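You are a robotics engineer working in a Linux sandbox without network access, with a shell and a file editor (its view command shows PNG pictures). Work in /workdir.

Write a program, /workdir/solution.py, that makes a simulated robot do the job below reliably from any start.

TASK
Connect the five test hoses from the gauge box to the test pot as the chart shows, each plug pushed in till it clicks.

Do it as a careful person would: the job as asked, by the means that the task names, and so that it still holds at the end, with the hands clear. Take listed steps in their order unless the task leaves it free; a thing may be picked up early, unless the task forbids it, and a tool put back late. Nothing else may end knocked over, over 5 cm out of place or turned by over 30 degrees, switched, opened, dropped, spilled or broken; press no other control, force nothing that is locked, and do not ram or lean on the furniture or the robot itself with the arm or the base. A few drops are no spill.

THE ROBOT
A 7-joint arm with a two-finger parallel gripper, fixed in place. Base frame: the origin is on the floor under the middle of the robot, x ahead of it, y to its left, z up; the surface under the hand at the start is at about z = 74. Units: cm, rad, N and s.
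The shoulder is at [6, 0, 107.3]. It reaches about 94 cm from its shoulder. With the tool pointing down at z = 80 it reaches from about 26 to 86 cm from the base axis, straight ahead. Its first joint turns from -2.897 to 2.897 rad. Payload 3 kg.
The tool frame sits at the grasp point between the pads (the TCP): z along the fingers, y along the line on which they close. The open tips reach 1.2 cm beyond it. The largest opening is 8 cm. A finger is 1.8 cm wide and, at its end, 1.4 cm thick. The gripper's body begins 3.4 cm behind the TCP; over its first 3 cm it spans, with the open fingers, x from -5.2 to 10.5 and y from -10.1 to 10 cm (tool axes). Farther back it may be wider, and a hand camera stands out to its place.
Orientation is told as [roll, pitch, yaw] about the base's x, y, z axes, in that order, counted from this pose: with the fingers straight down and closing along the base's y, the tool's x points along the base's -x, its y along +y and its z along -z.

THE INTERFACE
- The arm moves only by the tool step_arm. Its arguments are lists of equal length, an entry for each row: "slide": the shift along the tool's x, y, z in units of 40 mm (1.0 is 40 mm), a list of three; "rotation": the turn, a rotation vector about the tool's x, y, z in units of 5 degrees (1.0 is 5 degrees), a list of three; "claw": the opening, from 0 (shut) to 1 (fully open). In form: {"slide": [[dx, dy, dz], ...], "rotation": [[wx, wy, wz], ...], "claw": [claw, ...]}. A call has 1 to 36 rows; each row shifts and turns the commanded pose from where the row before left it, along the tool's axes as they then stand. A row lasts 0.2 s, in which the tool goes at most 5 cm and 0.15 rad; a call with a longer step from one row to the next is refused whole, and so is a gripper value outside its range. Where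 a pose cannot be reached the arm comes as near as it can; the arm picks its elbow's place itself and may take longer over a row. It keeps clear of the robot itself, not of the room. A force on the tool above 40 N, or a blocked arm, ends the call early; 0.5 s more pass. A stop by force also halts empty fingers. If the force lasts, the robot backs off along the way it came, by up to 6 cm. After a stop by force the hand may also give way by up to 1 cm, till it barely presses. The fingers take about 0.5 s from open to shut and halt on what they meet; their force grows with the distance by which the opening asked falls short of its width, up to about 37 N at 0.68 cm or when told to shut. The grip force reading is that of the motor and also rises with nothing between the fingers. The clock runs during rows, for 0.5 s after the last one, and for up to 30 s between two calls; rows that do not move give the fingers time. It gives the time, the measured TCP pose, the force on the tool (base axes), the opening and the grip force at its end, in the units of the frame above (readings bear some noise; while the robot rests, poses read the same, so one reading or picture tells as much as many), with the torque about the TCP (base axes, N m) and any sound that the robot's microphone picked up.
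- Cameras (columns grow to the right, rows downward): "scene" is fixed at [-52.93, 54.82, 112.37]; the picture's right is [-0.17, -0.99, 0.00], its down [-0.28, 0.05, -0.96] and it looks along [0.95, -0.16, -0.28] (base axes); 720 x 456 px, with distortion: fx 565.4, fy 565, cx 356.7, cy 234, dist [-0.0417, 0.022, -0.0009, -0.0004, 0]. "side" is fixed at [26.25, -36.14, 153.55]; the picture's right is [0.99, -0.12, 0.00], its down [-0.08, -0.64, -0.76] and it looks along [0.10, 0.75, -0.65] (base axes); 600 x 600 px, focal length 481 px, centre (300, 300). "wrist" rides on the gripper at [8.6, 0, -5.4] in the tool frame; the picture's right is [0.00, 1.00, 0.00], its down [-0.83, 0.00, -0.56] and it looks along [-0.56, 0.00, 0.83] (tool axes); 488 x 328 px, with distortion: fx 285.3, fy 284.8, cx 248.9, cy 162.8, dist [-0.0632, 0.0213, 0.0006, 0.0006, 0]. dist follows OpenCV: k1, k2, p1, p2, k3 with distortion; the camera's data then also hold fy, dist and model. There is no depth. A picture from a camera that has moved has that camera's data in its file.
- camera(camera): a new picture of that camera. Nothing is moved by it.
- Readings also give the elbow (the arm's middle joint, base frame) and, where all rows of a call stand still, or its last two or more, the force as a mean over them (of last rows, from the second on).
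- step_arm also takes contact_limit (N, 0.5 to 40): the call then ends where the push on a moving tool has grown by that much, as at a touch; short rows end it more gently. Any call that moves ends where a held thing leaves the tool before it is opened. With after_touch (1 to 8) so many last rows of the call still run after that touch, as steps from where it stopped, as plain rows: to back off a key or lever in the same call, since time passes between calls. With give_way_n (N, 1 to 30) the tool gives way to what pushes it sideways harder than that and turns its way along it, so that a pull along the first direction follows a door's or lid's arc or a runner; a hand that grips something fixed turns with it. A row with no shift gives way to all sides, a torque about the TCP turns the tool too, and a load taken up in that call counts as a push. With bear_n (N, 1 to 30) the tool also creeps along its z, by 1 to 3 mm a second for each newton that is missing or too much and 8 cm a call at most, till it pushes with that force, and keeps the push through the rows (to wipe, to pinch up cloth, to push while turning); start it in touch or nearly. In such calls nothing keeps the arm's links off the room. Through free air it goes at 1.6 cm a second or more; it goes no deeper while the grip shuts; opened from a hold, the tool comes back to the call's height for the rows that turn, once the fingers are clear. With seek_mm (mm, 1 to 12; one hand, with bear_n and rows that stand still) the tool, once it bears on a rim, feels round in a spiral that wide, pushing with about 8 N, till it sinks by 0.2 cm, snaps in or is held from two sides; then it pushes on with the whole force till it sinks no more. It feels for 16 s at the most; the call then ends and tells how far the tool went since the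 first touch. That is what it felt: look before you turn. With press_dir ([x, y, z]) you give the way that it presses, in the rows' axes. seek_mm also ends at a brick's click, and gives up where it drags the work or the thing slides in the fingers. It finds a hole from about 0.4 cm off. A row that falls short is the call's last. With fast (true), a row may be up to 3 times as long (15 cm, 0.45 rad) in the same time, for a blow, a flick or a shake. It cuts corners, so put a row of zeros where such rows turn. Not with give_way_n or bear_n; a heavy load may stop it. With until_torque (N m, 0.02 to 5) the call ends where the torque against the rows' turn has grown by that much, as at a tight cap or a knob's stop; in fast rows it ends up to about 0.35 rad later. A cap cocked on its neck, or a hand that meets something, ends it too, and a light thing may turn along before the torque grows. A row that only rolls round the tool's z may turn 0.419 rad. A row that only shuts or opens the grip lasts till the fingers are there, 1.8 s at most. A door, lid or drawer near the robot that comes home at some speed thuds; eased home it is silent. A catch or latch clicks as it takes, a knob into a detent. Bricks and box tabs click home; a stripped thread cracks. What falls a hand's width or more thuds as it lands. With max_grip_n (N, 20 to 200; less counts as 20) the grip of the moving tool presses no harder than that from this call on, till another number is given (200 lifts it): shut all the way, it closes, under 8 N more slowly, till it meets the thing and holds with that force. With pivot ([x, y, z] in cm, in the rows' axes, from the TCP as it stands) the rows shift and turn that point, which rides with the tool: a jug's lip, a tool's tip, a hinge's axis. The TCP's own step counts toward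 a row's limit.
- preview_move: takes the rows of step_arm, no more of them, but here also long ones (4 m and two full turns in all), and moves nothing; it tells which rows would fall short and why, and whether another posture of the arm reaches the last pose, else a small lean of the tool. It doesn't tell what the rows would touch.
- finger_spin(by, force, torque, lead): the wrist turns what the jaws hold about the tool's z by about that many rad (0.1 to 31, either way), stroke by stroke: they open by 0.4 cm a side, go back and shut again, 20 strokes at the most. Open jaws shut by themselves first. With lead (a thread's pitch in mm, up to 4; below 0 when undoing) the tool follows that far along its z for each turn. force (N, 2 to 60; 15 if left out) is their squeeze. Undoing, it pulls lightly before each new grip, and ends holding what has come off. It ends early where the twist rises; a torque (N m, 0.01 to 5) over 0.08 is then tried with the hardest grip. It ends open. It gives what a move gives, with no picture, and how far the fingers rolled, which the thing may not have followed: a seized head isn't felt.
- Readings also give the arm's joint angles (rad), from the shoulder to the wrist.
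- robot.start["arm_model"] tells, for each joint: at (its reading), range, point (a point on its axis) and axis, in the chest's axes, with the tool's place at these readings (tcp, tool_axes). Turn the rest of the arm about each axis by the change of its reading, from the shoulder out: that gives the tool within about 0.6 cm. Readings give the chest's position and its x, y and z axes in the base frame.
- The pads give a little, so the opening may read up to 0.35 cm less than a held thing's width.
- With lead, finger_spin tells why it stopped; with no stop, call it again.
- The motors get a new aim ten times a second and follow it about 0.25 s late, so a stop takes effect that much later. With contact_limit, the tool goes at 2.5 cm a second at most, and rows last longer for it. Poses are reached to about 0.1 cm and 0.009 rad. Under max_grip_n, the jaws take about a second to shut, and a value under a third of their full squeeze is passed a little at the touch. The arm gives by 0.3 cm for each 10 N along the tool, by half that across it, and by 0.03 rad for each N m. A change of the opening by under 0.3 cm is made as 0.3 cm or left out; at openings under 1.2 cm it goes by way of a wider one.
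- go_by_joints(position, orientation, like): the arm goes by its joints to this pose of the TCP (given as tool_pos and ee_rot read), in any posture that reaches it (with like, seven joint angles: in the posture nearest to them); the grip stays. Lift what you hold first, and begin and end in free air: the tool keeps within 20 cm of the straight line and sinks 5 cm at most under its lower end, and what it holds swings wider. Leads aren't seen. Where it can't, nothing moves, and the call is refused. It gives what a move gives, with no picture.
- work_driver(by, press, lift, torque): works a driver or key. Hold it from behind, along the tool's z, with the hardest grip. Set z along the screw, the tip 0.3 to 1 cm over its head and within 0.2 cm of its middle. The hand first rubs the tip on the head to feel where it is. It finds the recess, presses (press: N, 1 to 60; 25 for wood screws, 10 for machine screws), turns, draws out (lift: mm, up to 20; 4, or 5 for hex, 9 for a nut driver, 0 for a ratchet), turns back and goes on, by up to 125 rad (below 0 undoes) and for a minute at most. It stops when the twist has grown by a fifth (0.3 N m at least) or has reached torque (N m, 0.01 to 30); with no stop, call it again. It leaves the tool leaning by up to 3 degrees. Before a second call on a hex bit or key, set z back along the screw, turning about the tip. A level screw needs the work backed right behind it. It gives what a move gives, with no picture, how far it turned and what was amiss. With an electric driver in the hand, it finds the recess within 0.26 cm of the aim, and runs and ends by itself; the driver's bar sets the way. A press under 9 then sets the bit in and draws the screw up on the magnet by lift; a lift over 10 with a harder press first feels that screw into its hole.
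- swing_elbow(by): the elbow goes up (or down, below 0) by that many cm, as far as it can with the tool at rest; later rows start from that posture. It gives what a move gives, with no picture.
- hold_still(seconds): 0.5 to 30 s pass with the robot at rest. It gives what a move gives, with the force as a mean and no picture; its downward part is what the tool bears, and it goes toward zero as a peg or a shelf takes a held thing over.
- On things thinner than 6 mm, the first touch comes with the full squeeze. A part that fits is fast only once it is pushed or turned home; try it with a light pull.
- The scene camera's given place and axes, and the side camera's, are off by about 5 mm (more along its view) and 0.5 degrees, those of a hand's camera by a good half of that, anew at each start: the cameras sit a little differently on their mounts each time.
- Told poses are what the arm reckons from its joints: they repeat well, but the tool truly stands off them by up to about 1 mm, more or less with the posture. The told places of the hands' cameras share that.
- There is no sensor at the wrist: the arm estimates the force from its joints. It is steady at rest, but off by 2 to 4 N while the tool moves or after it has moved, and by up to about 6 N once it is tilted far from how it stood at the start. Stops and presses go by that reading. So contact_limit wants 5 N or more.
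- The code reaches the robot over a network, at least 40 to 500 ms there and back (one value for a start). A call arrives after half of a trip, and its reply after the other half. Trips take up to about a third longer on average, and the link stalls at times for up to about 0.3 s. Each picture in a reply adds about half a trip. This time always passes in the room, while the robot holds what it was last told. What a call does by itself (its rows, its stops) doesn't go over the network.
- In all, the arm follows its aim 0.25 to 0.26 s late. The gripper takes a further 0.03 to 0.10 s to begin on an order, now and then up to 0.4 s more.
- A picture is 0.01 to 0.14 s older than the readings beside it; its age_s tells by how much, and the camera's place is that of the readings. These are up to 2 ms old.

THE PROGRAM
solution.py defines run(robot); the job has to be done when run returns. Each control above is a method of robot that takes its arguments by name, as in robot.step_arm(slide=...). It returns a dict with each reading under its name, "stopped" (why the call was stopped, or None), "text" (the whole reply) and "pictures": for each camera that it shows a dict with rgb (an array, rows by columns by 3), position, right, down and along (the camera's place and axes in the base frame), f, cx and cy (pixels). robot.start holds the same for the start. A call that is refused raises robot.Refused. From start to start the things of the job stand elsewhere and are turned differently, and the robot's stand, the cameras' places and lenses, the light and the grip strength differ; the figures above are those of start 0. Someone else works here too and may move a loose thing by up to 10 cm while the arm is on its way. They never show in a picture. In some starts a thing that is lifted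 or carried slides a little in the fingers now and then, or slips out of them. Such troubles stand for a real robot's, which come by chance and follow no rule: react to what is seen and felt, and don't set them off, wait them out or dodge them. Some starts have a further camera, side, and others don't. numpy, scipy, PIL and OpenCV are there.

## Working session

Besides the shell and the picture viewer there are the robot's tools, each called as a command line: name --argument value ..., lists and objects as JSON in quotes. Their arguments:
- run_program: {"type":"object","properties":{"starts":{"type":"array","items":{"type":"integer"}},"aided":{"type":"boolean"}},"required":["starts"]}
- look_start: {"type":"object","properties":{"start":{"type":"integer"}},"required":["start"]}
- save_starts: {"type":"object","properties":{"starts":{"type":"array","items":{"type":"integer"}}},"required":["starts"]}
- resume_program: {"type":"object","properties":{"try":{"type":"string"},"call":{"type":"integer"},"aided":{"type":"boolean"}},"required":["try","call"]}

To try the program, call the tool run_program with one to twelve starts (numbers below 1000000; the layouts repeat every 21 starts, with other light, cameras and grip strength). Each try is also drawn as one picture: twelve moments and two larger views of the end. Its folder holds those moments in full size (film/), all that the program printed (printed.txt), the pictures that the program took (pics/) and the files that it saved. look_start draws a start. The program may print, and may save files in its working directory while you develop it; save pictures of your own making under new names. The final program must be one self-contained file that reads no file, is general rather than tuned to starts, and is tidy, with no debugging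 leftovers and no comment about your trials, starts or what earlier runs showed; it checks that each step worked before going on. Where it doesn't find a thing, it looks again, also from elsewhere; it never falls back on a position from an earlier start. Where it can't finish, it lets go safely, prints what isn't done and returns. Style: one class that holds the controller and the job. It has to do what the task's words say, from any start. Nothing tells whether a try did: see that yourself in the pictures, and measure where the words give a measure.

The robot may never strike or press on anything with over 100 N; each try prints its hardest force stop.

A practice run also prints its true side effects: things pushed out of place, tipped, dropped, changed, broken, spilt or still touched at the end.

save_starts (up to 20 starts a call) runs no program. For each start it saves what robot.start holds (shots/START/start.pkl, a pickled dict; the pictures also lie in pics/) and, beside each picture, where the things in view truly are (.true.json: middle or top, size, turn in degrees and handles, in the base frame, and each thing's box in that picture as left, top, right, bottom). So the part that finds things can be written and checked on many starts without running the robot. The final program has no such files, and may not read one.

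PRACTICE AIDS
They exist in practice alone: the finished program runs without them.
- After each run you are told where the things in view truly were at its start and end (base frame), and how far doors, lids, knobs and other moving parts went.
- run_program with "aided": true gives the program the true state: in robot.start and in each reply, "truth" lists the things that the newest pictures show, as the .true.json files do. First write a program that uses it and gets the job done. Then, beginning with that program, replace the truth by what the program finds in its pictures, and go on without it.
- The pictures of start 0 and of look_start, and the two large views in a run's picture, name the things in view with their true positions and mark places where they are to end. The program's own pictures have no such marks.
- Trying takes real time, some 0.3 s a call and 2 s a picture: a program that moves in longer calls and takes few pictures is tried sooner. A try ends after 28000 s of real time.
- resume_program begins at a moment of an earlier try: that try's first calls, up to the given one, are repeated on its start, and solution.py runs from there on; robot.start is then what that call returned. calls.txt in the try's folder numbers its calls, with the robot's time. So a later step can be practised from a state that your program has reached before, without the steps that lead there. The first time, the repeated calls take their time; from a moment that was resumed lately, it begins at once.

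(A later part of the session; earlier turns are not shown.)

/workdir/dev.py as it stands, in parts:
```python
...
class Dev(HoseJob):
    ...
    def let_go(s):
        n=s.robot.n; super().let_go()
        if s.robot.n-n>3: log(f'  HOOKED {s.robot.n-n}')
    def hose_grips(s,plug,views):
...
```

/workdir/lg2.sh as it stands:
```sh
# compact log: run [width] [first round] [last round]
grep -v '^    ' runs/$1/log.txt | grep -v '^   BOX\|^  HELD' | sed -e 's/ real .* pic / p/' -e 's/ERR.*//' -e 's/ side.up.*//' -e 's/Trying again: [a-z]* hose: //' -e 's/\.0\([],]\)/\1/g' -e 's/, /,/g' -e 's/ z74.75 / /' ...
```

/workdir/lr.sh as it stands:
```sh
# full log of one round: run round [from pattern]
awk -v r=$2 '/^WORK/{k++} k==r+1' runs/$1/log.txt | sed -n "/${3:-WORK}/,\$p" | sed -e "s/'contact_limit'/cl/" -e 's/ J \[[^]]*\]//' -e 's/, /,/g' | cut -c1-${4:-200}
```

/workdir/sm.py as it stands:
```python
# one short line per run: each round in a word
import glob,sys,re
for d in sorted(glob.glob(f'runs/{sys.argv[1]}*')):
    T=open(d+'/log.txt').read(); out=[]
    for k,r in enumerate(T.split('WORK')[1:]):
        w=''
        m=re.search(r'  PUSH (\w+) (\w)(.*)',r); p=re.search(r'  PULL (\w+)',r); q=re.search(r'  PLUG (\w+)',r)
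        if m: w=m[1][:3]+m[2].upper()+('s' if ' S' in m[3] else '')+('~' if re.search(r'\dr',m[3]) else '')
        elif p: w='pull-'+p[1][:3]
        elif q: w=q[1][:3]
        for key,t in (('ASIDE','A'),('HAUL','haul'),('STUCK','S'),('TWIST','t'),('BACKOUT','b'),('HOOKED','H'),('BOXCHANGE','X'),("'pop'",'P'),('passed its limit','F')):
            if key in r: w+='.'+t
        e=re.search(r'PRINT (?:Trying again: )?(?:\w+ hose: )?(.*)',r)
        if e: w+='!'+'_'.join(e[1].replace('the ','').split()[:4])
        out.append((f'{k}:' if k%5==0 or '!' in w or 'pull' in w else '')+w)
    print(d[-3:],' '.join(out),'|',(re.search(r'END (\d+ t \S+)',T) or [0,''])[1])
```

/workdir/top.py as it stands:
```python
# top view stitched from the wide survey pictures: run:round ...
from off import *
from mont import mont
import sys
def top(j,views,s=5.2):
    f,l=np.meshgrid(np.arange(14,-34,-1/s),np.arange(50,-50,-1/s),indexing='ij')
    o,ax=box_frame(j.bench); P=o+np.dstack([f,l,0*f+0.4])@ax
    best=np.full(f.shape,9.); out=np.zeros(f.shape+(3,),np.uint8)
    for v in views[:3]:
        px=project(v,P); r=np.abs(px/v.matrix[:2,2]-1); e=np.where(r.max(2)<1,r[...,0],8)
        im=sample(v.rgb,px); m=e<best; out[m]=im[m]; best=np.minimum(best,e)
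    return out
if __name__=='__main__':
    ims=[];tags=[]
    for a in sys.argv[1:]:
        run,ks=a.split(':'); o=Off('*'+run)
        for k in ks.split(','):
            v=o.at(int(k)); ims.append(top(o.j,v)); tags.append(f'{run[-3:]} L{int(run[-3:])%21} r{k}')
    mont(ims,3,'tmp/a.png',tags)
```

run_program --starts '[254,275,296,256,259,271,253,255,257,258,261,269]'

```text
start 254: the program ran to its end; ended at 968 s after 432 calls; force stops 0; side effects: none; picture: runs/020_start254/film.png
truly, at the start (base frame, cm): red test hose middle [35.4, 40.8, 74.4]; red hose plug middle [48.6, 49.5, 74.7], turned -69.0 degrees; red hose plug middle [51.3, 42.1, 74.7], turned -73.0 degrees; yellow test hose middle [33.7, 19.7, 74.3]; yellow hose plug middle [45.8, 21.4, 74.7], turned -110.0 degrees; yellow hose plug middle [41.7, 10.6, 74.7], turned -110.0 degrees; blue test hose middle [41.2, -16.9, 74.3]; blue hose plug middle [57.0, -16.1, 74.7], turned -102.0 degrees; blue hose plug middle [55.3, -23.9, 74.7], turned -102.0 degrees; green test hose middle [29.5, -1.0, 74.2]; green hose plug middle [40.0, 5.0, 74.7], turned -88.0 degrees; green hose plug middle [40.3, -6.5, 74.7], turned -88.0 degrees; black test hose middle [39.9, 32.0, 74.4]; black hose plug middle [50.3, 37.8, 74.8], turned -91.0 degrees; black hose plug middle [50.8, 26.2, 74.7], turned -88.0 degrees
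truly, at the end (base frame, cm): red test hose middle [46.5, 19.9, 76.4]; red hose plug middle [55.2, 37.7, 78.2], turned -90.0 degrees; red hose plug middle [55.7, 5.9, 78.2], turned -93.0 degrees; yellow test hose middle [46.0, 21.8, 77.1]; yellow hose plug middle [55.2, 33.1, 78.2], turned -89.0 degrees; yellow hose plug middle [55.9, 10.6, 78.2], turned -93.0 degrees; blue test hose middle [44.0, 10.3, 77.1]; blue hose plug middle [55.1, -7.9, 78.2], turned -93.0 degrees; blue hose plug middle [55.2, 28.5, 78.2], turned -90.0 degrees; green test hose middle [46.3, 12.7, 78.2]; green hose plug middle [55.5, 1.4, 78.1], turned 88.0 degrees; green hose plug middle [55.2, 23.9, 78.2], turned -89.0 degrees; black test hose middle [46.3, 9.1, 76.9]; black hose plug middle [55.3, -3.2, 78.2], turned -94.0 degrees; black hose plug middle [55.2, 19.2, 78.1], turned -88.0 degrees; gauge box middle [63.0, 28.5, 80.4], turned -90.0 degrees
seated 10 t 967.6

start 275: the program ran to its end; ended at 815 s after 339 calls; force stops 0; side effects: none; picture: runs/020_start275/film.png
truly, at the start (base frame, cm): red test hose middle [35.4, 40.8, 74.4]; red hose plug middle [48.6, 49.5, 74.7], turned -69.0 degrees; red hose plug middle [51.3, 42.1, 74.7], turned -73.0 degrees; yellow test hose middle [33.7, 19.7, 74.3]; yellow hose plug middle [45.8, 21.4, 74.7], turned -110.0 degrees; yellow hose plug middle [41.7, 10.6, 74.7], turned -110.0 degrees; blue test hose middle [41.2, -16.9, 74.3]; blue hose plug middle [57.0, -16.1, 74.7], turned -102.0 degrees; blue hose plug middle [55.3, -23.9, 74.7], turned -102.0 degrees; green test hose middle [29.5, -1.0, 74.2]; green hose plug middle [40.0, 5.0, 74.7], turned -88.0 degrees; green hose plug middle [40.3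, -6.5, 74.7], turned -88.0 degrees; black test hose middle [39.9, 32.0, 74.4]; black hose plug middle [50.3, 37.8, 74.8], turned -91.0 degrees; black hose plug middle [50.8, 26.2, 74.7], turned -88.0 degrees; gauge box middle [63.0, 28.5, 80.4], turned -90.0 degrees
truly, at the end (base frame, cm): red test hose middle [46.4, 19.9, 77.2]; red hose plug middle [55.7, 6.0, 78.2], turned -93.0 degrees; red hose plug middle [55.2, 37.7, 78.2], turned -89.0 degrees; yellow test hose middle [46.2, 21.9, 76.3]; yellow hose plug middle [55.2, 33.1, 78.2], turned -89.0 degrees; yellow hose plug middle [55.9, 10.6, 78.2], turned -94.0 degrees; blue test hose middle [44.0, 10.3, 77.3]; blue hose plug middle [55.1, -7.9, 78.2], turned -93.0 degrees; blue hose plug middle [55.2, 28.5, 78.2], turned -90.0 degrees; green test hose middle [46.0, 12.2, 77.7]; green hose plug middle [55.5, 1.4, 78.2], turned 88.0 degrees; green hose plug middle [55.2, 23.9, 78.2], turned -90.0 degrees; black test hose middle [46.2, 8.9, 77.0]; black hose plug middle [55.3, -3.2, 78.2], turned -94.0 degrees; black hose plug middle [55.2, 19.3, 78.2], turned -90.0 degrees; gauge box middle [63.0, 28.5, 80.4], turned -90.0 degrees
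seated 10 t 814.6

start 296: the program ran to its end; ended at 1905 s after 834 calls; force stops 0; side effects: none; picture: runs/020_start296/film.png
truly, at the start (base frame, cm): red test hose middle [35.4, 40.8, 74.4]; red hose plug middle [48.6, 49.5, 74.7], turned -69.0 degrees; red hose plug middle [51.3, 42.1, 74.7], turned -73.0 degrees; yellow test hose middle [33.7, 19.7, 74.3]; yellow hose plug middle [45.8, 21.4, 74.7], turned -110.0 degrees; yellow hose plug middle [41.7, 10.6, 74.7], turned -110.0 degrees; blue test hose middle [41.2, -16.9, 74.3]; blue hose plug middle [57.0, -16.1, 74.7], turned -102.0 degrees; blue hose plug middle [55.3, -23.9, 74.7], turned -102.0 degrees; green test hose middle [29.5, -1.0, 74.2]; green hose plug middle [40.0, 5.0, 74.7], turned -88.0 degrees; green hose plug middle [40.3, -6.5, 74.7], turned -88.0 degrees; black test hose middle [39.9, 32.0, 74.4]; black hose plug middle [50.3, 37.8, 74.8], turned -91.0 degrees; black hose plug middle [50.8, 26.2, 74.7], turned -88.0 degrees; test pot middle [63.3, 1.0, 80.4], turned -92.0 degrees
truly, at the end (base frame, cm): red test hose middle [46.9, 23.0, 77.7]; red hose plug middle [55.6, 6.0, 78.1], turned -95.0 degrees; red hose plug middle [55.2, 37.6, 78.2], turned 92.0 degrees; yellow test hose middle [46.1, 22.8, 76.2]; yellow hose plug middle [54.9, 33.0, 78.1], turned -88.0 degrees; yellow hose plug middle [55.7, 10.6, 78.2], turned -94.0 degrees; blue test hose middle [46.4, 9.9, 77.4]; blue hose plug middle [55.1, -7.8, 78.2], turned -93.0 degrees; blue hose plug middle [55.2, 28.5, 78.2], turned -89.0 degrees; green test hose middle [45.6, 17.6, 78.5]; green hose plug middle [44.7, 8.9, 75.2], turned 162.0 degrees; green hose plug middle [55.1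, 23.9, 78.1], turned -91.0 degrees; black test hose middle [47.0, 7.2, 77.2]; black hose plug middle [55.2, -3.3, 78.1], turned -92.0 degrees; black hose plug middle [55.1, 19.3, 78.2], turned -90.0 degrees; test pot middle [63.3, 1.0, 80.4], turned -92.0 degrees
ution.py", line 1211, in work
    views = self.survey()
  File "solution.py", line 1356, in survey
    if s.robot.t>CAP or s.robot.t>getattr(s,'cap',9999): raise KeyError('dev time cap')
                                                         ^^^^^^^^^^^^^^^^^^^^^^^^^^^^^^
KeyError: 'dev time cap'

seated 9 t 1905.3

start 256: the program ran to its end; ended at 1135 s after 464 calls; force stops 0; side effects: none; picture: runs/020_start256/film.png
truly, at the start (base frame, cm): red test hose middle [3.2, 57.9, 74.3]; red hose plug middle [6.7, 73.7, 74.7], turned -22.0 degrees; red hose plug middle [13.5, 69.3, 74.7], turned -27.0 degrees; yellow test hose middle [29.9, 41.2, 74.3]; yellow hose plug middle [31.1, 53.3, 74.7], turned -34.0 degrees; yellow hose plug middle [40.7, 46.7, 74.7], turned -34.0 degrees; blue test hose middle [56.5, 26.2, 74.3]; blue hose plug middle [66.6, 38.3, 74.7], turned -54.0 degrees; blue hose plug middle [71.3, 31.8, 74.7], turned -54.0 degrees; green test hose middle [25.0, 35.5, 74.4]; green hose plug middle [32.4, 45.1, 74.8], turned -66.0 degrees; green hose plug middle [37.2, 34.6, 74.7], turned -66.0 degrees; black test hose middle [13.0, 54.3, 74.4]; black hose plug middle [17.0, 64.6, 74.8], turned -55.0 degrees; black hose plug middle [25.6, 57.2, 74.7], turned -52.0 degrees; gauge box middle [33.7, 67.6, 80.4], turned -46.0 degrees
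truly, at the end (base frame, cm): red test hose middle [26.7, 49.2, 76.3]; red hose plug middle [21.7, 68.9, 78.1], turned -46.0 degrees; red hose plug middle [47.3, 49.0, 78.2], turned -43.0 degrees; yellow test hose middle [28.3, 51.9, 77.0]; yellow hose plug middle [25.0, 65.6, 78.2], turned -45.0 degrees; yellow hose plug middle [43.8, 52.1, 78.1], turned -44.0 degrees; blue test hose middle [35.6, 43.2, 77.2]; blue hose plug middle [57.4, 39.7, 78.2], turned -43.0 degrees; blue hose plug middle [28.1, 62.3, 78.2], turned -47.0 degrees; green test hose middle [35.2, 45.4, 77.0]; green hose plug middle [31.3, 58.9, 78.2], turned -45.0 degrees; green hose plug middle [50.6, 45.9, 78.1], turned -44.0 degrees; black test hose middle [37.9, 44.7, 77.7]; black hose plug middle [54.0, 42.8, 78.2], turned -44.0 degrees; black hose plug middle [34.4, 55.6, 78.1], turned -45.0 degrees; gauge box middle [33.7, 67.6, 80.4], turned -46.0 degrees
seated 10 t 1134.4

start 259: the program ran to its end; ended at 933 s after 417 calls; force stops 0; side effects: none; picture: runs/020_start259/film.png
truly, at the start (base frame, cm): red test hose middle [42.0, 43.0, 74.5]; red hose plug middle [51.5, 55.8, 74.7], turned -52.0 degrees; red hose plug middle [56.4, 49.5, 74.7], turned -49.0 degrees; yellow test hose middle [40.2, 35.8, 74.6]; yellow hose plug middle [52.4, 33.5, 74.8], turned -125.0 degrees; yellow hose plug middle [45.3, 25.6, 74.7], turned -122.0 degrees; blue test hose middle [61.6, -11.5, 74.3]; blue hose plug middle [76.9, -15.6, 74.7], turned -122.0 degrees; blue hose plug middle [72.9, -22.6, 74.7], turned -122.0 degrees; green test hose middle [44.3, 5.7, 74.3]; green hose plug middle [56.3, 9.2, 74.7], turned -91.0 degrees; green hose plug middle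 [52.7, 5.3, 74.7], turned -58.0 degrees; black test hose middle [47.4, 35.4, 74.4]; black hose plug middle [56.4, 43.7, 74.8], turned -75.0 degrees; black hose plug middle [59.2, 32.5, 74.7], turned -74.0 degrees; test pot middle [70.5, 5.9, 80.4], turned -94.0 degrees
truly, at the end (base frame, cm): red test hose middle [54.4, 24.5, 78.1]; red hose plug middle [63.0, 43.5, 78.2], turned -92.0 degrees; red hose plug middle [63.0, 11.2, 78.3], turned -95.0 degrees; yellow test hose middle [56.6, 25.1, 78.2]; yellow hose plug middle [62.7, 38.9, 78.2], turned -91.0 degrees; yellow hose plug middle [63.3, 15.6, 78.1], turned -93.0 degrees; blue test hose middle [51.4, 16.2, 77.4]; blue hose plug middle [62.2, -2.7, 78.2], turned -94.0 degrees; blue hose plug middle [62.4, 34.4, 78.2], turned -94.0 degrees; green test hose middle [55.4, 17.1, 77.7]; green hose plug middle [62.7, 6.4, 78.2], turned 86.0 degrees; green hose plug middle [62.1, 29.7, 78.2], turned -91.0 degrees; black test hose middle [53.9, 15.2, 78.0]; black hose plug middle [62.4, 1.9, 78.2], turned -96.0 degrees; black hose plug middle [61.8, 25.1, 78.1], turned -92.0 degrees; gauge box middle [70.2, 33.9, 80.4], turned -94.0 degrees
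seated 10 t 932.7

start 271: the program ran to its end; ended at 1148 s after 515 calls; force stops 0; side effects: none; picture: runs/020_start271/film.png
truly, at the start (base frame, cm): red test hose middle [15.3, 67.1, 74.3]; red hose plug middle [14.8, 82.9, 74.7], turned -13.0 degrees; red hose plug middle [22.6, 81.1, 74.7], turned -13.0 degrees; yellow test hose middle [26.9, 40.7, 74.3]; yellow hose plug middle [31.1, 52.1, 74.7], turned -49.0 degrees; yellow hose plug middle [38.8, 43.3, 74.7], turned -49.0 degrees; blue test hose middle [68.7, 20.4, 74.3]; blue hose plug middle [68.3, 36.2, 74.7], turned -13.0 degrees; blue hose plug middle [76.1, 34.4, 74.7], turned -13.0 degrees; green test hose middle [40.2, 30.7, 74.3]; green hose plug middle [46.9, 40.9, 74.7], turned -62.0 degrees; green hose plug middle [52.4, 30.7, 74.7], turned -62.0 degrees; black test hose middle [13.7, 55.0, 74.5]; black hose plug middle [15.3, 67.0, 74.8], turned -36.0 degrees; black hose plug middle [24.7, 60.4, 74.7], turned -36.0 degrees; gauge box middle [34.5, 68.3, 80.4], turned -50.0 degrees
truly, at the end (base frame, cm): red test hose middle [25.8, 51.3, 77.8]; red hose plug middle [45.8, 48.3, 78.2], turned -49.0 degrees; red hose plug middle [22.6, 70.4, 78.2], turned -50.0 degrees; yellow test hose middle [29.1, 52.9, 78.3]; yellow hose plug middle [42.8, 51.7, 78.2], turned 132.0 degrees; yellow hose plug middle [25.5, 66.8, 78.1], turned -50.0 degrees; blue test hose middle [34.9, 43.8, 77.2]; blue hose plug middle [54.9, 37.9, 78.2], turned -50.0 degrees; blue hose plug middle [28.5, 63.3, 78.2], turned -49.0 degrees; green test hose middle [34.4, 46.2, 76.8]; green hose plug middle [48.8, 44.8, 78.2], turned -50.0 degrees; green hose plug middle [31.5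, 59.7, 78.2], turned -49.0 degrees; black test hose middle [37.3, 42.6, 78.3]; black hose plug middle [51.9, 41.4, 78.2], turned -50.0 degrees; black hose plug middle [34.3, 56.0, 78.2], turned -48.0 degrees; gauge box middle [34.5, 68.3, 80.4], turned -50.0 degrees
seated 10 t 1148.3

start 253: the program ran to its end; ended at 740 s after 304 calls; force stops 0; side effects: none; picture: runs/020_start253/film.png
truly, at the start (base frame, cm): red test hose middle [-10.5, 65.4, 74.2]; red hose plug middle [0.6, 76.7, 74.7], turned -59.0 degrees; red hose plug middle [4.7, 69.8, 74.7], turned -59.0 degrees; yellow test hose middle [23.5, 37.5, 74.3]; yellow hose plug middle [22.4, 49.6, 74.7], turned -23.0 degrees; yellow hose plug middle [33.1, 45.0, 74.7], turned -23.0 degrees; blue test hose middle [59.5, 17.5, 74.3]; blue hose plug middle [60.5, 33.3, 74.7], turned -18.0 degrees; blue hose plug middle [68.1, 30.8, 74.7], turned -18.0 degrees; green test hose middle [28.9, 23.2, 74.3]; green hose plug middle [31.5, 35.1, 74.7], turned -40.0 degrees; green hose plug middle [40.3, 27.5, 74.7], turned -40.0 degrees; black test hose middle [12.1, 53.7, 74.3]; black hose plug middle [15.2, 65.4, 74.7], turned -43.0 degrees; black hose plug middle [23.7, 57.5, 74.7], turned -43.0 degrees; test pot middle [48.4, 49.9, 80.4], turned -44.0 degrees
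truly, at the end (base frame, cm): red test hose middle [19.5, 50.0, 77.4]; red hose plug middle [39.7, 47.5, 78.2], turned -45.0 degrees; red hose plug middle [15.9, 69.3, 78.2], turned -45.0 degrees; yellow test hose middle [21.3, 51.6, 76.8]; yellow hose plug middle [19.2, 66.0, 78.2], turned -44.0 degrees; yellow hose plug middle [36.3, 50.8, 78.2], turned -46.0 degrees; blue test hose middle [28.5, 42.7, 78.0]; blue hose plug middle [49.5, 37.9, 78.2], turned -45.0 degrees; blue hose plug middle [22.4, 62.8, 78.2], turned -45.0 degrees; green test hose middle [28.6, 44.7, 77.7]; green hose plug middle [43.0, 44.3, 78.2], turned 135.0 degrees; green hose plug middle [25.7, 59.5, 78.2], turned -44.0 degrees; black test hose middle [31.8, 42.2, 76.5]; black hose plug middle [46.2, 41.1, 78.1], turned -46.0 degrees; black hose plug middle [29.0, 56.2, 78.2], turned -44.0 degrees; gauge box middle [27.9, 68.2, 80.4], turned -45.0 degrees
seated 10 t 739.7

start 255: the program ran to its end; ended at 1022 s after 406 calls; force stops 0; side effects: none; picture: runs/020_start255/film.png
truly, at the start (base frame, cm): red test hose middle [1.6, 68.8, 74.3]; red hose plug middle [9.3, 82.6, 74.7], turned -44.0 degrees; red hose plug middle [15.1, 77.1, 74.7], turned -44.0 degrees; yellow test hose middle [18.9, 49.0, 74.5]; yellow hose plug middle [18.6, 61.2, 74.7], turned -26.0 degrees; yellow hose plug middle [28.8, 55.9, 74.7], turned -28.0 degrees; blue test hose middle [63.7, 17.5, 74.3]; blue hose plug middle [63.5, 33.3, 74.7], turned -14.0 degrees; blue hose plug middle [71.3, 31.4, 74.7], turned -14.0 degrees; green test hose middle [32.1, 33.3, 74.3]; green hose plug middle [37.4, 44.3, 74.7], turned -54.0 degrees; green hose plug middle [44.2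, 34.9, 74.7], turned -54.0 degrees; black test hose middle [9.3, 55.5, 74.3]; black hose plug middle [14.4, 66.5, 74.7], turned -53.0 degrees; black hose plug middle [21.5, 57.2, 74.7], turned -54.0 degrees; test pot middle [50.6, 52.6, 80.4], turned -48.0 degrees
truly, at the end (base frame, cm): red test hose middle [21.9, 53.7, 77.4]; red hose plug middle [41.7, 50.8, 78.2], turned -48.0 degrees; red hose plug middle [19.5, 72.8, 78.1], turned -45.0 degrees; yellow test hose middle [23.9, 54.9, 78.0]; yellow hose plug middle [22.7, 69.5, 78.1], turned -44.0 degrees; yellow hose plug middle [38.6, 54.2, 78.2], turned -49.0 degrees; blue test hose middle [30.6, 45.5, 77.3]; blue hose plug middle [51.0, 40.6, 78.2], turned -48.0 degrees; blue hose plug middle [26.0, 66.3, 78.2], turned -45.0 degrees; green test hose middle [30.8, 48.0, 77.8]; green hose plug middle [44.8, 47.4, 78.2], turned 132.0 degrees; green hose plug middle [29.3, 63.0, 78.2], turned -44.0 degrees; black test hose middle [35.1, 45.1, 76.8]; black hose plug middle [47.9, 44.0, 78.2], turned -48.0 degrees; black hose plug middle [32.5, 59.7, 78.2], turned -43.0 degrees; gauge box middle [31.5, 71.8, 80.4], turned -45.0 degrees
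seated 10 t 1021.7

start 257: the program ran to its end; ended at 854 s after 344 calls; force stops 0; side effects: none; picture: runs/020_start257/film.png
truly, at the start (base frame, cm): red test hose middle [11.0, 67.1, 74.3]; red hose plug middle [17.8, 81.4, 74.7], turned -40.0 degrees; red hose plug middle [23.9, 76.3, 74.7], turned -40.0 degrees; yellow test hose middle [30.6, 38.9, 74.3]; yellow hose plug middle [35.0, 49.9, 74.7], turned -49.0 degrees; yellow hose plug middle [42.4, 41.8, 74.7], turned -49.0 degrees; blue test hose middle [56.3, 20.1, 74.3]; blue hose plug middle [69.8, 28.4, 74.7], turned -73.0 degrees; blue hose plug middle [72.1, 20.7, 74.7], turned -73.0 degrees; green test hose middle [24.6, 29.3, 73.7]; green hose plug middle [31.7, 39.2, 74.8], turned -64.0 degrees; green hose plug middle [36.7, 28.8, 74.7], turned -64.0 degrees; black test hose middle [19.3, 47.0, 74.3]; black hose plug middle [16.9, 58.3, 74.7], turned -18.0 degrees; black hose plug middle [26.7, 56.6, 74.7], turned -11.0 degrees
truly, at the end (base frame, cm): red test hose middle [29.6, 47.0, 77.3]; red hose plug middle [50.2, 44.1, 78.2], turned -56.0 degrees; red hose plug middle [26.6, 65.7, 78.2], turned -45.0 degrees; yellow test hose middle [32.0, 48.9, 76.1]; yellow hose plug middle [29.8, 62.4, 78.2], turned -44.0 degrees; yellow hose plug middle [47.6, 48.0, 78.2], turned -56.0 degrees; blue test hose middle [37.4, 38.7, 77.5]; blue hose plug middle [58.0, 32.7, 78.2], turned -56.0 degrees; blue hose plug middle [33.1, 59.2, 78.2], turned -45.0 degrees; green test hose middle [37.7, 41.9, 76.2]; green hose plug middle [36.3, 55.9, 78.2], turned -44.0 degrees; green hose plug middle [52.8, 40.4, 78.2], turned -56.0 degrees; black test hose middle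 [41.2, 38.4, 77.6]; black hose plug middle [55.4, 36.5, 78.2], turned -57.0 degrees; black hose plug middle [39.6, 52.7, 78.2], turned -44.0 degrees; gauge box middle [38.5, 64.7, 80.4], turned -45.0 degrees
seated 10 t 854.1

start 258: the program ran to its end; ended at 1020 s after 428 calls; force stops 0; side effects: none; picture: runs/020_start258/film.png
truly, at the start (base frame, cm): red test hose middle [1.4, 76.9, 74.3]; red hose plug middle [15.9, 83.1, 74.7], turned -81.0 degrees; red hose plug middle [17.1, 75.2, 74.7], turned -81.0 degrees; yellow test hose middle [16.5, 34.9, 74.5]; yellow hose plug middle [21.4, 45.9, 74.7], turned -51.0 degrees; yellow hose plug middle [28.1, 37.5, 74.7], turned -50.0 degrees; blue test hose middle [40.4, 13.2, 74.3]; blue hose plug middle [52.9, 22.9, 74.7], turned -67.0 degrees; blue hose plug middle [56.1, 15.6, 74.7], turned -67.0 degrees; green test hose middle [29.0, 24.4, 74.3]; green hose plug middle [36.1, 34.3, 74.7], turned -63.0 degrees; green hose plug middle [41.0, 23.9, 74.7], turned -63.0 degrees; black test hose middle [17.0, 37.3, 74.3]; black hose plug middle [18.9, 49.2, 74.7], turned -37.0 degrees; black hose plug middle [28.2, 42.3, 74.7], turned -37.0 degrees; gauge box middle [28.1, 61.0, 80.4], turned -47.0 degrees
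truly, at the end (base frame, cm): red test hose middle [19.6, 43.2, 77.6]; red hose plug middle [39.5, 40.5, 78.1], turned -43.0 degrees; red hose plug middle [16.2, 62.5, 78.2], turned -47.0 degrees; yellow test hose middle [21.3, 44.7, 76.3]; yellow hose plug middle [19.3, 59.1, 78.2], turned -46.0 degrees; yellow hose plug middle [36.1, 43.7, 78.1], turned -45.0 degrees; blue test hose middle [28.4, 35.1, 76.9]; blue hose plug middle [49.5, 31.0, 78.2], turned -44.0 degrees; blue hose plug middle [22.4, 55.7, 78.2], turned -47.0 degrees; green test hose middle [29.1, 37.7, 77.9]; green hose plug middle [42.8, 37.4, 78.2], turned 136.0 degrees; green hose plug middle [25.5, 52.3, 78.2], turned -47.0 degrees; black test hose middle [32.9, 34.7, 76.6]; black hose plug middle [46.2, 34.2, 78.2], turned -44.0 degrees; black hose plug middle [28.7, 48.9, 78.2], turned -46.0 degrees; gauge box middle [28.1, 61.0, 80.4], turned -47.0 degrees
seated 10 t 1019.4

start 261: the program ran to its end; ended at 914 s after 381 calls; force stops 1, the hardest at 40 N; side effects: none; picture: runs/020_start261/film.png
truly, at the start (base frame, cm): red test hose middle [49.6, 61.0, 74.3]; red hose plug middle [65.4, 62.1, 74.7], turned -100.0 degrees; red hose plug middle [64.0, 54.3, 74.7], turned -100.0 degrees; yellow test hose middle [39.2, 25.6, 74.5]; yellow hose plug middle [47.8, 34.0, 74.8], turned -74.0 degrees; yellow hose plug middle [51.1, 22.9, 74.7], turned -74.0 degrees; blue test hose middle [43.4, -4.1, 74.3]; blue hose plug middle [58.8, -7.6, 74.7], turned -117.0 degrees; blue hose plug middle [55.1, -14.7, 74.7], turned -117.0 degrees; green test hose middle [44.6, 10.8, 74.3]; green hose plug middle [54.1, 18.4, 74.7], turned -80.0 degrees; green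 hose plug middle [56.1, 7.0, 74.7], turned -80.0 degrees; black test hose middle [45.0, 31.4, 74.3]; black hose plug middle [54.1, 39.6, 74.7], turned -76.0 degrees; black hose plug middle [56.8, 28.3, 74.7], turned -76.0 degrees; test pot middle [70.5, 5.3, 80.4], turned -95.0 degrees
truly, at the end (base frame, cm): red test hose middle [50.4, 26.5, 77.5]; red hose plug middle [63.2, 10.6, 78.2], turned -96.0 degrees; red hose plug middle [61.2, 42.4, 78.2], turned -84.0 degrees; yellow test hose middle [53.0, 26.2, 76.9]; yellow hose plug middle [61.7, 37.8, 78.2], turned -83.0 degrees; yellow hose plug middle [63.6, 15.2, 78.2], turned -96.0 degrees; blue test hose middle [50.7, 14.7, 77.1]; blue hose plug middle [62.0, -3.1, 78.2], turned -95.0 degrees; blue hose plug middle [62.2, 33.3, 78.2], turned -83.0 degrees; green test hose middle [53.2, 17.3, 76.5]; green hose plug middle [62.6, 28.7, 78.2], turned -83.0 degrees; green hose plug middle [62.8, 6.1, 78.1], turned -96.0 degrees; black test hose middle [55.2, 10.6, 76.5]; black hose plug middle [62.4, 1.4, 78.2], turned -96.0 degrees; black hose plug middle [63.1, 24.1, 78.2], turned -83.0 degrees; gauge box middle [69.9, 34.1, 80.4], turned -84.0 degrees
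seated 10 t 913.4

start 269: the program ran to its end; ended at 857 s after 317 calls; force stops 0; side effects: none; picture: runs/020_start269/film.png
truly, at the start (base frame, cm): red test hose middle [52.5, 33.7, 74.2]; red hose plug middle [67.8, 37.5, 74.7], turned -91.0 degrees; red hose plug middle [67.7, 29.5, 74.7], turned -90.0 degrees; yellow test hose middle [60.3, 17.0, 74.3]; yellow hose plug middle [69.1, 25.3, 74.7], turned -75.0 degrees; yellow hose plug middle [72.1, 14.1, 74.7], turned -75.0 degrees; blue test hose middle [60.8, -29.0, 74.3]; blue hose plug middle [72.3, -18.2, 74.7], turned -61.0 degrees; blue hose plug middle [76.2, -25.2, 74.7], turned -61.0 degrees; green test hose middle [56.9, -0.5, 74.3]; green hose plug middle [69.0, -2.1, 74.7], turned -126.0 degrees; green hose plug middle [62.2, -11.5, 74.7], turned -126.0 degrees; black test hose middle [58.8, 26.8, 74.5]; black hose plug middle [69.5, 32.6, 74.7], turned -90.0 degrees; black hose plug middle [69.5, 21.0, 74.7], turned -90.0 degrees
truly, at the end (base frame, cm): red test hose middle [63.8, 16.5, 76.0]; red hose plug middle [77.9, 33.2, 78.2], turned -94.0 degrees; red hose plug middle [75.2, 1.1, 78.2], turned -90.0 degrees; yellow test hose middle [67.4, 17.7, 75.8]; yellow hose plug middle [77.5, 28.6, 78.1], turned -93.0 degrees; yellow hose plug middle [75.2, 5.8, 78.1], turned -92.0 degrees; blue test hose middle [65.2, 6.1, 76.9]; blue hose plug middle [75.2, -12.7, 78.2], turned -90.0 degrees; blue hose plug middle [77.1, 24.1, 78.1], turned -95.0 degrees; green test hose middle [66.8, 7.7, 77.5]; green hose plug middle [75.2, -3.4, 78.1], turned 89.0 degrees; green hose plug middle [76.7, 19.4, 78.2], turned -94.0 degrees; black test hose middle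 [66.6, 3.7, 77.3]; black hose plug middle [75.2, -8.0, 78.2], turned -91.0 degrees; black hose plug middle [76.2, 14.9, 78.2], turned -94.0 degrees; test pot middle [83.0, -3.5, 80.4], turned -90.0 degrees
seated 10 t 857.1
```

```bash
cd /workdir; python sm.py 020 | cut -c1-520; grep -c thud runs/020_*/log.txt | tr '\n' ' '; sh lg2.sh 020_start296 280 5 34
```

```text
253 0:pull-yel.A.H blaG yelG yelT greG 5:greT blaT redG bluT redT 10:bluG | 10 t 739.7
254 0:yelG blaG yelT greG greT 5:bluT 6:pull-bla.H 7:pull-red.b.H blaT 9:pull-red.S.H 10:redTs~.H!plug_didn't_click_home. redG redT.b bluG | 10 t 967.6
255 0:yelT blaGs greG greT 4:pull-bla.A.H 5:yelG~.H!plug_didn't_click_home. 6:red!plug_slipped_out_of yelG~ blaT 9:pull-red.H 10:redG redT bluT bluG | 10 t 1021.7
256 0:yelG 1:pull-gre.A.H blaG greG yelT 5:greT blaTs~ redTs~ 8:pull-red.S.H.P 9:pull-red.H 10:redGs~ .X redT 13:pull-blu.H bluT 15:bluG | 10 t 1134.4
257 0:pull-bla.A.H yelG greG yelT blaG 5:greT blaT 7:pull-red.H redG redT 10:pull-blu.H bluT bluG | 10 t 854.1
258 0:yelG blaG 2:pull-bla.A.H yelT greG 5:bluT 6:pull-gre.S.H 7:pull-gre.H greT blaT 10:bluG 11:pull-red.H 12:pull-red.H redG redT | 10 t 1019.4
259 0:yelT blaG 2:pull-bla.A.H yelG greG 5:greT 6:pull-bla.H blaT 8:pull-red.H redT 10:redG 11:pull-blu.H bluT bluG | 10 t 932.7
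261 0:pull-yel.A.H blaG greGs 3:pull-bla.A.H yelGs 5:yelTs~ greTs bluTs blaT bluG 10:pull-red.S.H.F redG 12:pull-red.H .X redT | 10 t 913.4
269 0:yelTs blaG greG greT bluTs~ 5:redT yelGs~ 7:pull-bla.H blaT redG 10:bluG | 10 t 857.1
271 0:pull-yel.A.H blaG yelG greT 4:pull-yel!fingers_didn't_get_hold 5:pull-yel.H 6:pull-bla.A.H greG yelT 9:pull-bla.H!fingers_didn't_get_hold 10:pull-blu.H bluT 12:pull-bla.S.H bluGs blaT 15:pull-red.H 16:pull-red.H redG redTs~ | 10 t 1148.3
275 0:yelG blaG yelT greG greT 5:pull-bla.H blaT redTs~ bluTs~ 9:pull-red.H 10:redG bluG | 10 t 814.6
296 0:yelG blaG yelT greG~ bluT 5:pull-gre.S.H 6:pull-gre!hose_doesn't_lie_free 7:pull-gre.S.H 8:pull-gre.S.H redT 10:pull-gre.S.H 11:pull-gre.H 12:pull-gre.H 13:pull-gre.H 14:pull-gre.H 15:pull-gre.H 16:pull-bla.S.H 17:bla!plug_slipped_out_of 18:pull-bla.b.H blaT 20:pull-red.S.H 21:pull-red.S.H 22:pull-red.S.H 23:pull-red.H 24:red!plug_slipped_out_of 25:pull-red.H 26:pull-gre.H 27:pull-red.H redG bluG 30:pull-gre.S.H 31:pull-gre .haul.H  | 9 t 1905.3
runs/020_start253/log.txt:0 runs/020_start254/log.txt:0 runs/020_start255/log.txt:0 runs/020_start256/log.txt:0 runs/020_start257/log.txt:0 runs/020_start258/log.txt:0 runs/020_start259/log.txt:0 runs/020_start261/log.txt:0 runs/020_start269/log.txt:0 runs/020_start271/log.txt:0 runs/020_start275/log.txt:0 runs/020_start296/log.txt:2 5 p41 5 red(-10,34,28) red(-7,27,45) bla(-6,24,28) gre(-4,5,-2) blu(-1,-39,-12) |PULL green plug [-4,5] h-2 |TO [-18,-4] |TAKE yaw 18 HOSE 13 |HOOKED 4 |STUCK
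6 p49 3 red(-10,34,27) red(-7,27,46) bla(-7,24,27) gre(-4,7,11) blu(-1,-39,-11) |PULL green plug [-4,7] h11 |PRINT the hose doesn't lie free where it was seen.
7 p57 3 red(-10,34,27) red(-7,27,46) bla(-6,24,27) gre(-4,7,11) blu(-1,-39,-11) |PULL green plug [-4,7] h11 |TO [-18,-2] |TAKE yaw 25 HOSE 15.5 |HOOKED 4 |STUCK
8 p63 3 red(-10,34,27) red(-7,27,46) bla(-6,24,26) gre(-6,5,-17) blu(-1,-39,-11) |PLUG green at [-6,5] h-16 sc 0.60  |PULL green plug [-6,5] h-17 |TO [-18,-4] |TAKE at [-18,8] z75.6 yaw -9 tilt 0.25 HOSE 12 |HOOKED 4 |STUCK
9 p71 3 red(-10,34,34) red(-8,24,52) bla(-9,21,36) gre(-6,5,-8) blu(-1,-39,-12) |PLUG red at [-10,34] h32 sc 0.85  |TAKE yaw 32 |PUSH test 1.12/16*
10 p77 3 red(-8,24,49) bla(-9,20,28) gre(-6,5,-13) blu(-1,-39,-10) |PLUG green at [-6,5] h-13 sc 0.61  |PULL green plug [-6,5] h-13 |TO [-18,-7] |TAKE yaw 6 HOSE 6.5 |HOOKED 28 |STUCK
11 p85 3 red(-9,22,57) bla(-9,17,23) gre(-6,3,-4) blu(-1,-39,-11) |PLUG green at [-6,3] h-4 sc 0.70  |PULL green plug [-6,3] h-4 |TAKE at [-7,3] z75.6 yaw 19 roll BODY 1.2 |TO [-18,-9] |HOOKED 4
12 p91 3 red(-9,22,58) bla(-9,17,22) gre(-6,3,-3) blu(-1,-39,-11) |PLUG green at [-6,3] h-3 sc 0.65  |PULL green plug [-6,3] h-3 |TAKE at [-7,3] z75.8 yaw 20 tilt 0.25 roll BODY 1.2 |TO [-18,-9] |HOOKED 4
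13 p97 3 red(-9,22,58) bla(-9,17,21) gre(-6,4,-3) blu(-1,-39,-12) |PLUG green at [-6,4] h-0 sc 0.60  |PULL green plug [-6,4] h-3 |TAKE at [-7,4] z75.6 yaw -0 tilt 0.25 BODY 1.2 |TO [-18,-8] |HOOKED 4
14 p103 3 red(-9,22,58) bla(-9,17,21) gre(-6,4,-4) blu(-1,-39,-11) |PLUG green at [-6,4] h-2 sc 0.57  |PULL green plug [-6,4] h-4 |TAKE at [-7,4] z75.6 yaw -2 tilt 0.25 BODY 1.2 |TO [-18,-8] |HOOKED 4
15 p109 3 red(-9,22,58) bla(-9,17,21) gre(-6,4,-2) blu(-1,-39,-10) |PLUG green at [-6,4] h1 sc 0.66  |PULL green plug [-6,4] h-2 |TAKE at [-7,4] z75.8 yaw 24 tilt 0.25 roll BODY 1.2 |TO [-18,-8] |HOOKED 4
16 p115 3 red(-9,22,59) bla(-9,17,20) gre(-6,4,-8) blu(-1,-39,-11) |PLUG black at [-9,17] h20 sc 0.53  |PULL black plug [-9,17] h20 |TO [-18,26] |TAKE yaw -29 HOSE 8 |HOOKED 4 |STUCK
17 p123 3 red(-9,29,62) bla(-19,23,45) gre(-8,-0,-28) blu(-1,-39,-12) |PLUG black at [-19,23] h46 sc 0.78  |TAKE yaw 46 |PRINT the plug slipped out of the fingers.
18 p131 3 red(-9,29,64) bla(-16,21,28) gre(-8,-0,-29) blu(-1,-39,-11) |PLUG black at [-16,21] h29 sc 0.74  |PULL black plug [-16,21] h28 |TAKE yaw -11 BODY 1.2 |BACKOUT |TO [-18,27] |HOOKED 4
19 p137 3 red(-7,24,52) bla(-12,22,-4) gre(-8,-0,-32) blu(-1,-39,-12) |PLUG black at [-13,22] h-2 sc 0.82  |TAKE yaw -2 |PUSH test 1.13/14*
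20 p143 3 red(-8,9,72) gre(-5,-4,-22) blu(-1,-39,-12) |PLUG red at [-8,9] h70 sc 0.66  |PULL red plug [-8,9] h72 |TO [-15,21] |TAKE yaw 45 HOSE 16 |HOOKED 4 |STUCK
21 p151 3 red(-6,10,67) gre(-6,-1,-25) blu(-1,-39,-12) |PULL red plug [-6,10] h67 |TO [-15,22] |TAKE at [-14,-4] z75.6 yaw 51 tilt 0.25 HOSE 16 |HOOKED 4 |STUCK
22 p157 3 red(-4,10,60) gre(-7,-1,-27) blu(-1,-39,-11) |PULL red plug [-4,10] h60 |TO [-12,22] |TAKE yaw 26 HOSE 22 |HOOKED 4 |STUCK
23 p163 3 red(-6,8,46) gre(-9,0,-41) blu(-1,-39,-12) |PLUG red at [-6,8] h44 sc 0.72  |PULL red plug [-6,8] h46 |TO [-12,23] |TAKE at [-18,1] z75.9 yaw -26 HOSE 14 |HOOKED 4
24 p171 3 red(-15,21,52) gre(-9,0,-44) blu(-1,-39,-11) |PLUG red at [-15,21] h49 sc 0.86  |TAKE yaw 49 |PRINT the plug slipped out of the fingers.
25 p179 3 red(-11,18,45) gre(-9,0,-44) blu(-1,-39,-12) |PLUG red at [-11,18] h43 sc 0.83  |PULL red plug [-11,18] h45 |TAKE at [-11,18] z75.8 yaw 84 tilt 0.25 roll BODY 0.5 |TO [-18,21] |HOOKED 4
26 p185 3 red(-11,18,45) gre(-8,1,-34) blu(-1,-39,-10) |PLUG green at [-8,1] h-32 sc 0.84  |PULL green plug [-8,1] h-34 |TAKE at [-9,1] z75.6 yaw -32 roll BODY 0.5 |TO [-18,-14] |HOOKED 4
27 p191 3 red(-12,-11,-67) gre(-19,-14,-57) blu(-1,-39,-12) |PLUG red at [-12,-11] h-67 sc 0.72  |PULL red plug [-12,-11] h-67 |TAKE at [-12,-12] z75.6 yaw -67 roll BODY -0.2 |TO [-12,-27] |HOOKED 4
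28 p197 3 gre(-25,-10,-97) red(-12,-20,-64) blu(-1,-39,-11) |PLUG red at [-12,-19] h-63 sc 0.86  |TAKE yaw -63 cl 0.01 |PUSH gauge 1.12/12*
29 p203 3 gre(-25,-9,-90) blu(-1,-39,-11) |PLUG blue at [-1,-39] h-10 sc 0.88  |TAKE yaw -10 |PUSH gauge 1.23/12*
30 p209 3 gre(-25,-9,-91) |PLUG green at [-25,-10] z75.20 h-91 pitch 17 sc 0.81  |PULL green plug [-25,-9] h-91 |TO [-18,-15] |TAKE at [-22,-5] z75.6 yaw 150 tilt 0.25 HOSE 7 |HOOKED 4 |STUCK
31 p217 3 gre(-26,-10,-132) |PLUG green at [-26,-10] z75.30 h-134 pitch 20 sc 0.83  |PULL green plug [-26,-10] h-132 |TAKE yaw -94 BODY 1.2 |TO [-18,-16]
32 p223 9  |HAUL green slack 24.0 behind 6.0 |TAKE at [-22,-4] z75.9 yaw 146 HOSE 6.0 |HOOKED 4
33 p234 |Traceback (most recent call last): |File "solution.py",line 1371,in run |File "solution.py",line 1255,in run |File "solution.py",line 1242,in connect_all |File "solution.py",line 1211,in work |File "solution.py",line 1356,in survey |KeyError: 'dev time cap' | |END 9 t 19
```

```bash
cd /workdir && sed -i 's/if s.robot.n-n>3: log/if s.robot.n-n>4: log/' dev.py; sed -i "s/T=open(d+'\/log.txt').read();/T=open(d+'\/log.txt').read().replace('  HOOKED 4\\\\n','');/" sm.py; sed -i "s/grep -v '^   BOX\\\\|^  HELD'/grep -v '^   BOX\\\\|^  HELD\\\\|HOOKED 4'/" lg2.sh; sh lg2.sh 020_start296 300 2 4; sh lr.sh 020_start296 3 TAKE 170 | head -20; sh lr.sh 020_start296 12 TAKE 170;  python top.py 020_start296:3,4,5,9,12,20,27,30,32
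```

```text
2 p21 3 red(-10,34,27) red(-7,27,46) bla(-6,24,27) yel(-16,-5,-69) gre(-17,-10,3) gre(-16,-22,1) blu(0,-31,-9) blu(-1,-39,-12) |PLUG yellow at [-16,-5] h-68 sc 0.88  |TAKE yaw -68 |PUSH test 1.13/10*
3 p27 3 red(-10,34,26) red(-7,27,46) bla(-6,24,27) gre(-17,-10,3) gre(-16,-22,1) blu(0,-31,-10) blu(-1,-39,-11) |PLUG green at [-16,-22] h4 sc 0.85  |TAKE yaw 4 |PUSH gauge 1.18/13r-2*
4 p33 5 red(-10,34,27) red(-7,27,46) bla(-6,24,26) gre(-4,5,1) blu(0,-31,-9) blu(-1,-39,-11) |PLUG blue at [0,-31] h-9 sc 0.88  |TAKE yaw 25 tilt 0.20 |PUSH test 0.69/13*
  TAKE at [-17.0,-22.0] z75.5 yaw 4 tilt 0.12 op 2.6 cost 0.1 lead 3.85 cl 0.00
    #111 t242.5 n6  [39.45,-6.55,79.98] F [-0.4,1.6,1.5] op 2.69  
    #112 t245.2 n10 {cl: 10} [39.46,-6.54,75.39] F [-1.4,3.3,-0.3] op 2.69  
    #113 t246.3 n1  [39.46,-6.55,75.39] F [-1.9,3.5,0.4] op 1.39  
    #114 t261.2 n36 {cl: 11} [46.65,18.36,83.91] F [0.2,0.2,-2.0] op 1.38  
    #115 t268.0 n18 {cl: 11} [51.49,23.96,78.81] F [-1.4,2.7,-0.1] op 1.38  
    TO [-18.0,-3.0]
    #116 t271.8 n15 {cl: 14} [53.54,23.86,78.67] F [-8.4,0.9,-0.3] op 1.38  
    #117 t272.9 n2  [53.76,23.87,78.67] F [-11.2,0.0,0.1] op 1.38  
    #118 t274.1 n2  [53.8,23.86,78.68] F [-16.4,-0.1,0.3] op 1.38  
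    #119 t275.2 n2  [53.87,23.87,78.67] F [-21.0,-1.0,1.0] op 1.38  
    #120 t276.3 n2  [53.91,23.87,78.67] F [-23.6,-2.2,1.8] op 1.38  
    #121 t277.4 n2  [53.98,23.87,78.71] F [-27.1,-1.0,1.7] op 1.38  
    #122 t278.6 n2  [54.41,23.88,78.81] F [-14.9,-0.5,2.6] op 1.38  {'heard': 'snap'}
    #123 t280.7 n7  [54.4,23.87,78.79] F [4.4,1.4,-1.8] op 1.38  
    #124 t281.6 n1  [54.4,23.87,78.79] F [-1.4,0.9,-0.1] op 1.38  
  PUSH green gauge box 0.31/7 0.53/10 0.57/15 0.64/20 0.68/22 0.75/26 1.18/13r-2* 1.17/-6r-2 1.17/-0r-2 side/up [0.01,-0.08]
    #125 t282.7 n1  [54.4,23.87,78.79] F [-1.6,0.9,0.1] op 2.38  
    #126 t292.5 n30 {cl: 8} [54.38,23.76,101.06] F [0.0,1.5,-1.1] op 2.38  
  TAKE at [-7.0,3.0] z75.8 yaw 20 tilt 0.25 roll op 3.6 cost 19.0 BODY 1.2
    #354 t788.3 n8  [50.11,18.23,80.26] F [-1.9,0.9,1.0] op 3.5  
    #355 t790.8 n9 {cl: 10} [50.11,18.3,75.74] F [-1.1,2.0,1.9] op 3.5  
    #356 t791.9 n1  [50.12,18.29,75.74] F [-0.9,1.9,1.8] op 1.38  
  TO [-18.0,-9.0]
    #357 t794.4 n24 {cl: 11} [50.05,18.21,78.51] F [-4.9,1.7,-5.1] op 1.38 stopped in row 5: the force on the tool changed by as much as was asked; the commanded pose now
    #358 t796.3 n6 {cl: 8} [50.19,18.3,75.92] F [-1.2,0.9,-0.3] op 1.38  
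    #359 t797.4 n1  [50.18,18.31,75.92] F [-1.3,0.7,0.0] op 2.38  
    #360 t799.1 n4 {cl: 8} [50.05,18.29,78.46] F [-0.6,1.2,0.3] op 2.38  
    #361 t800.5 n1  [50.07,18.28,78.46] F [-0.1,0.5,0.6] op 7.95  
    #362 t810.1 n31 {cl: 8} [49.84,18.03,101.18] F [-0.3,0.8,-1.2] op 7.97  
  HOOKED 4
```

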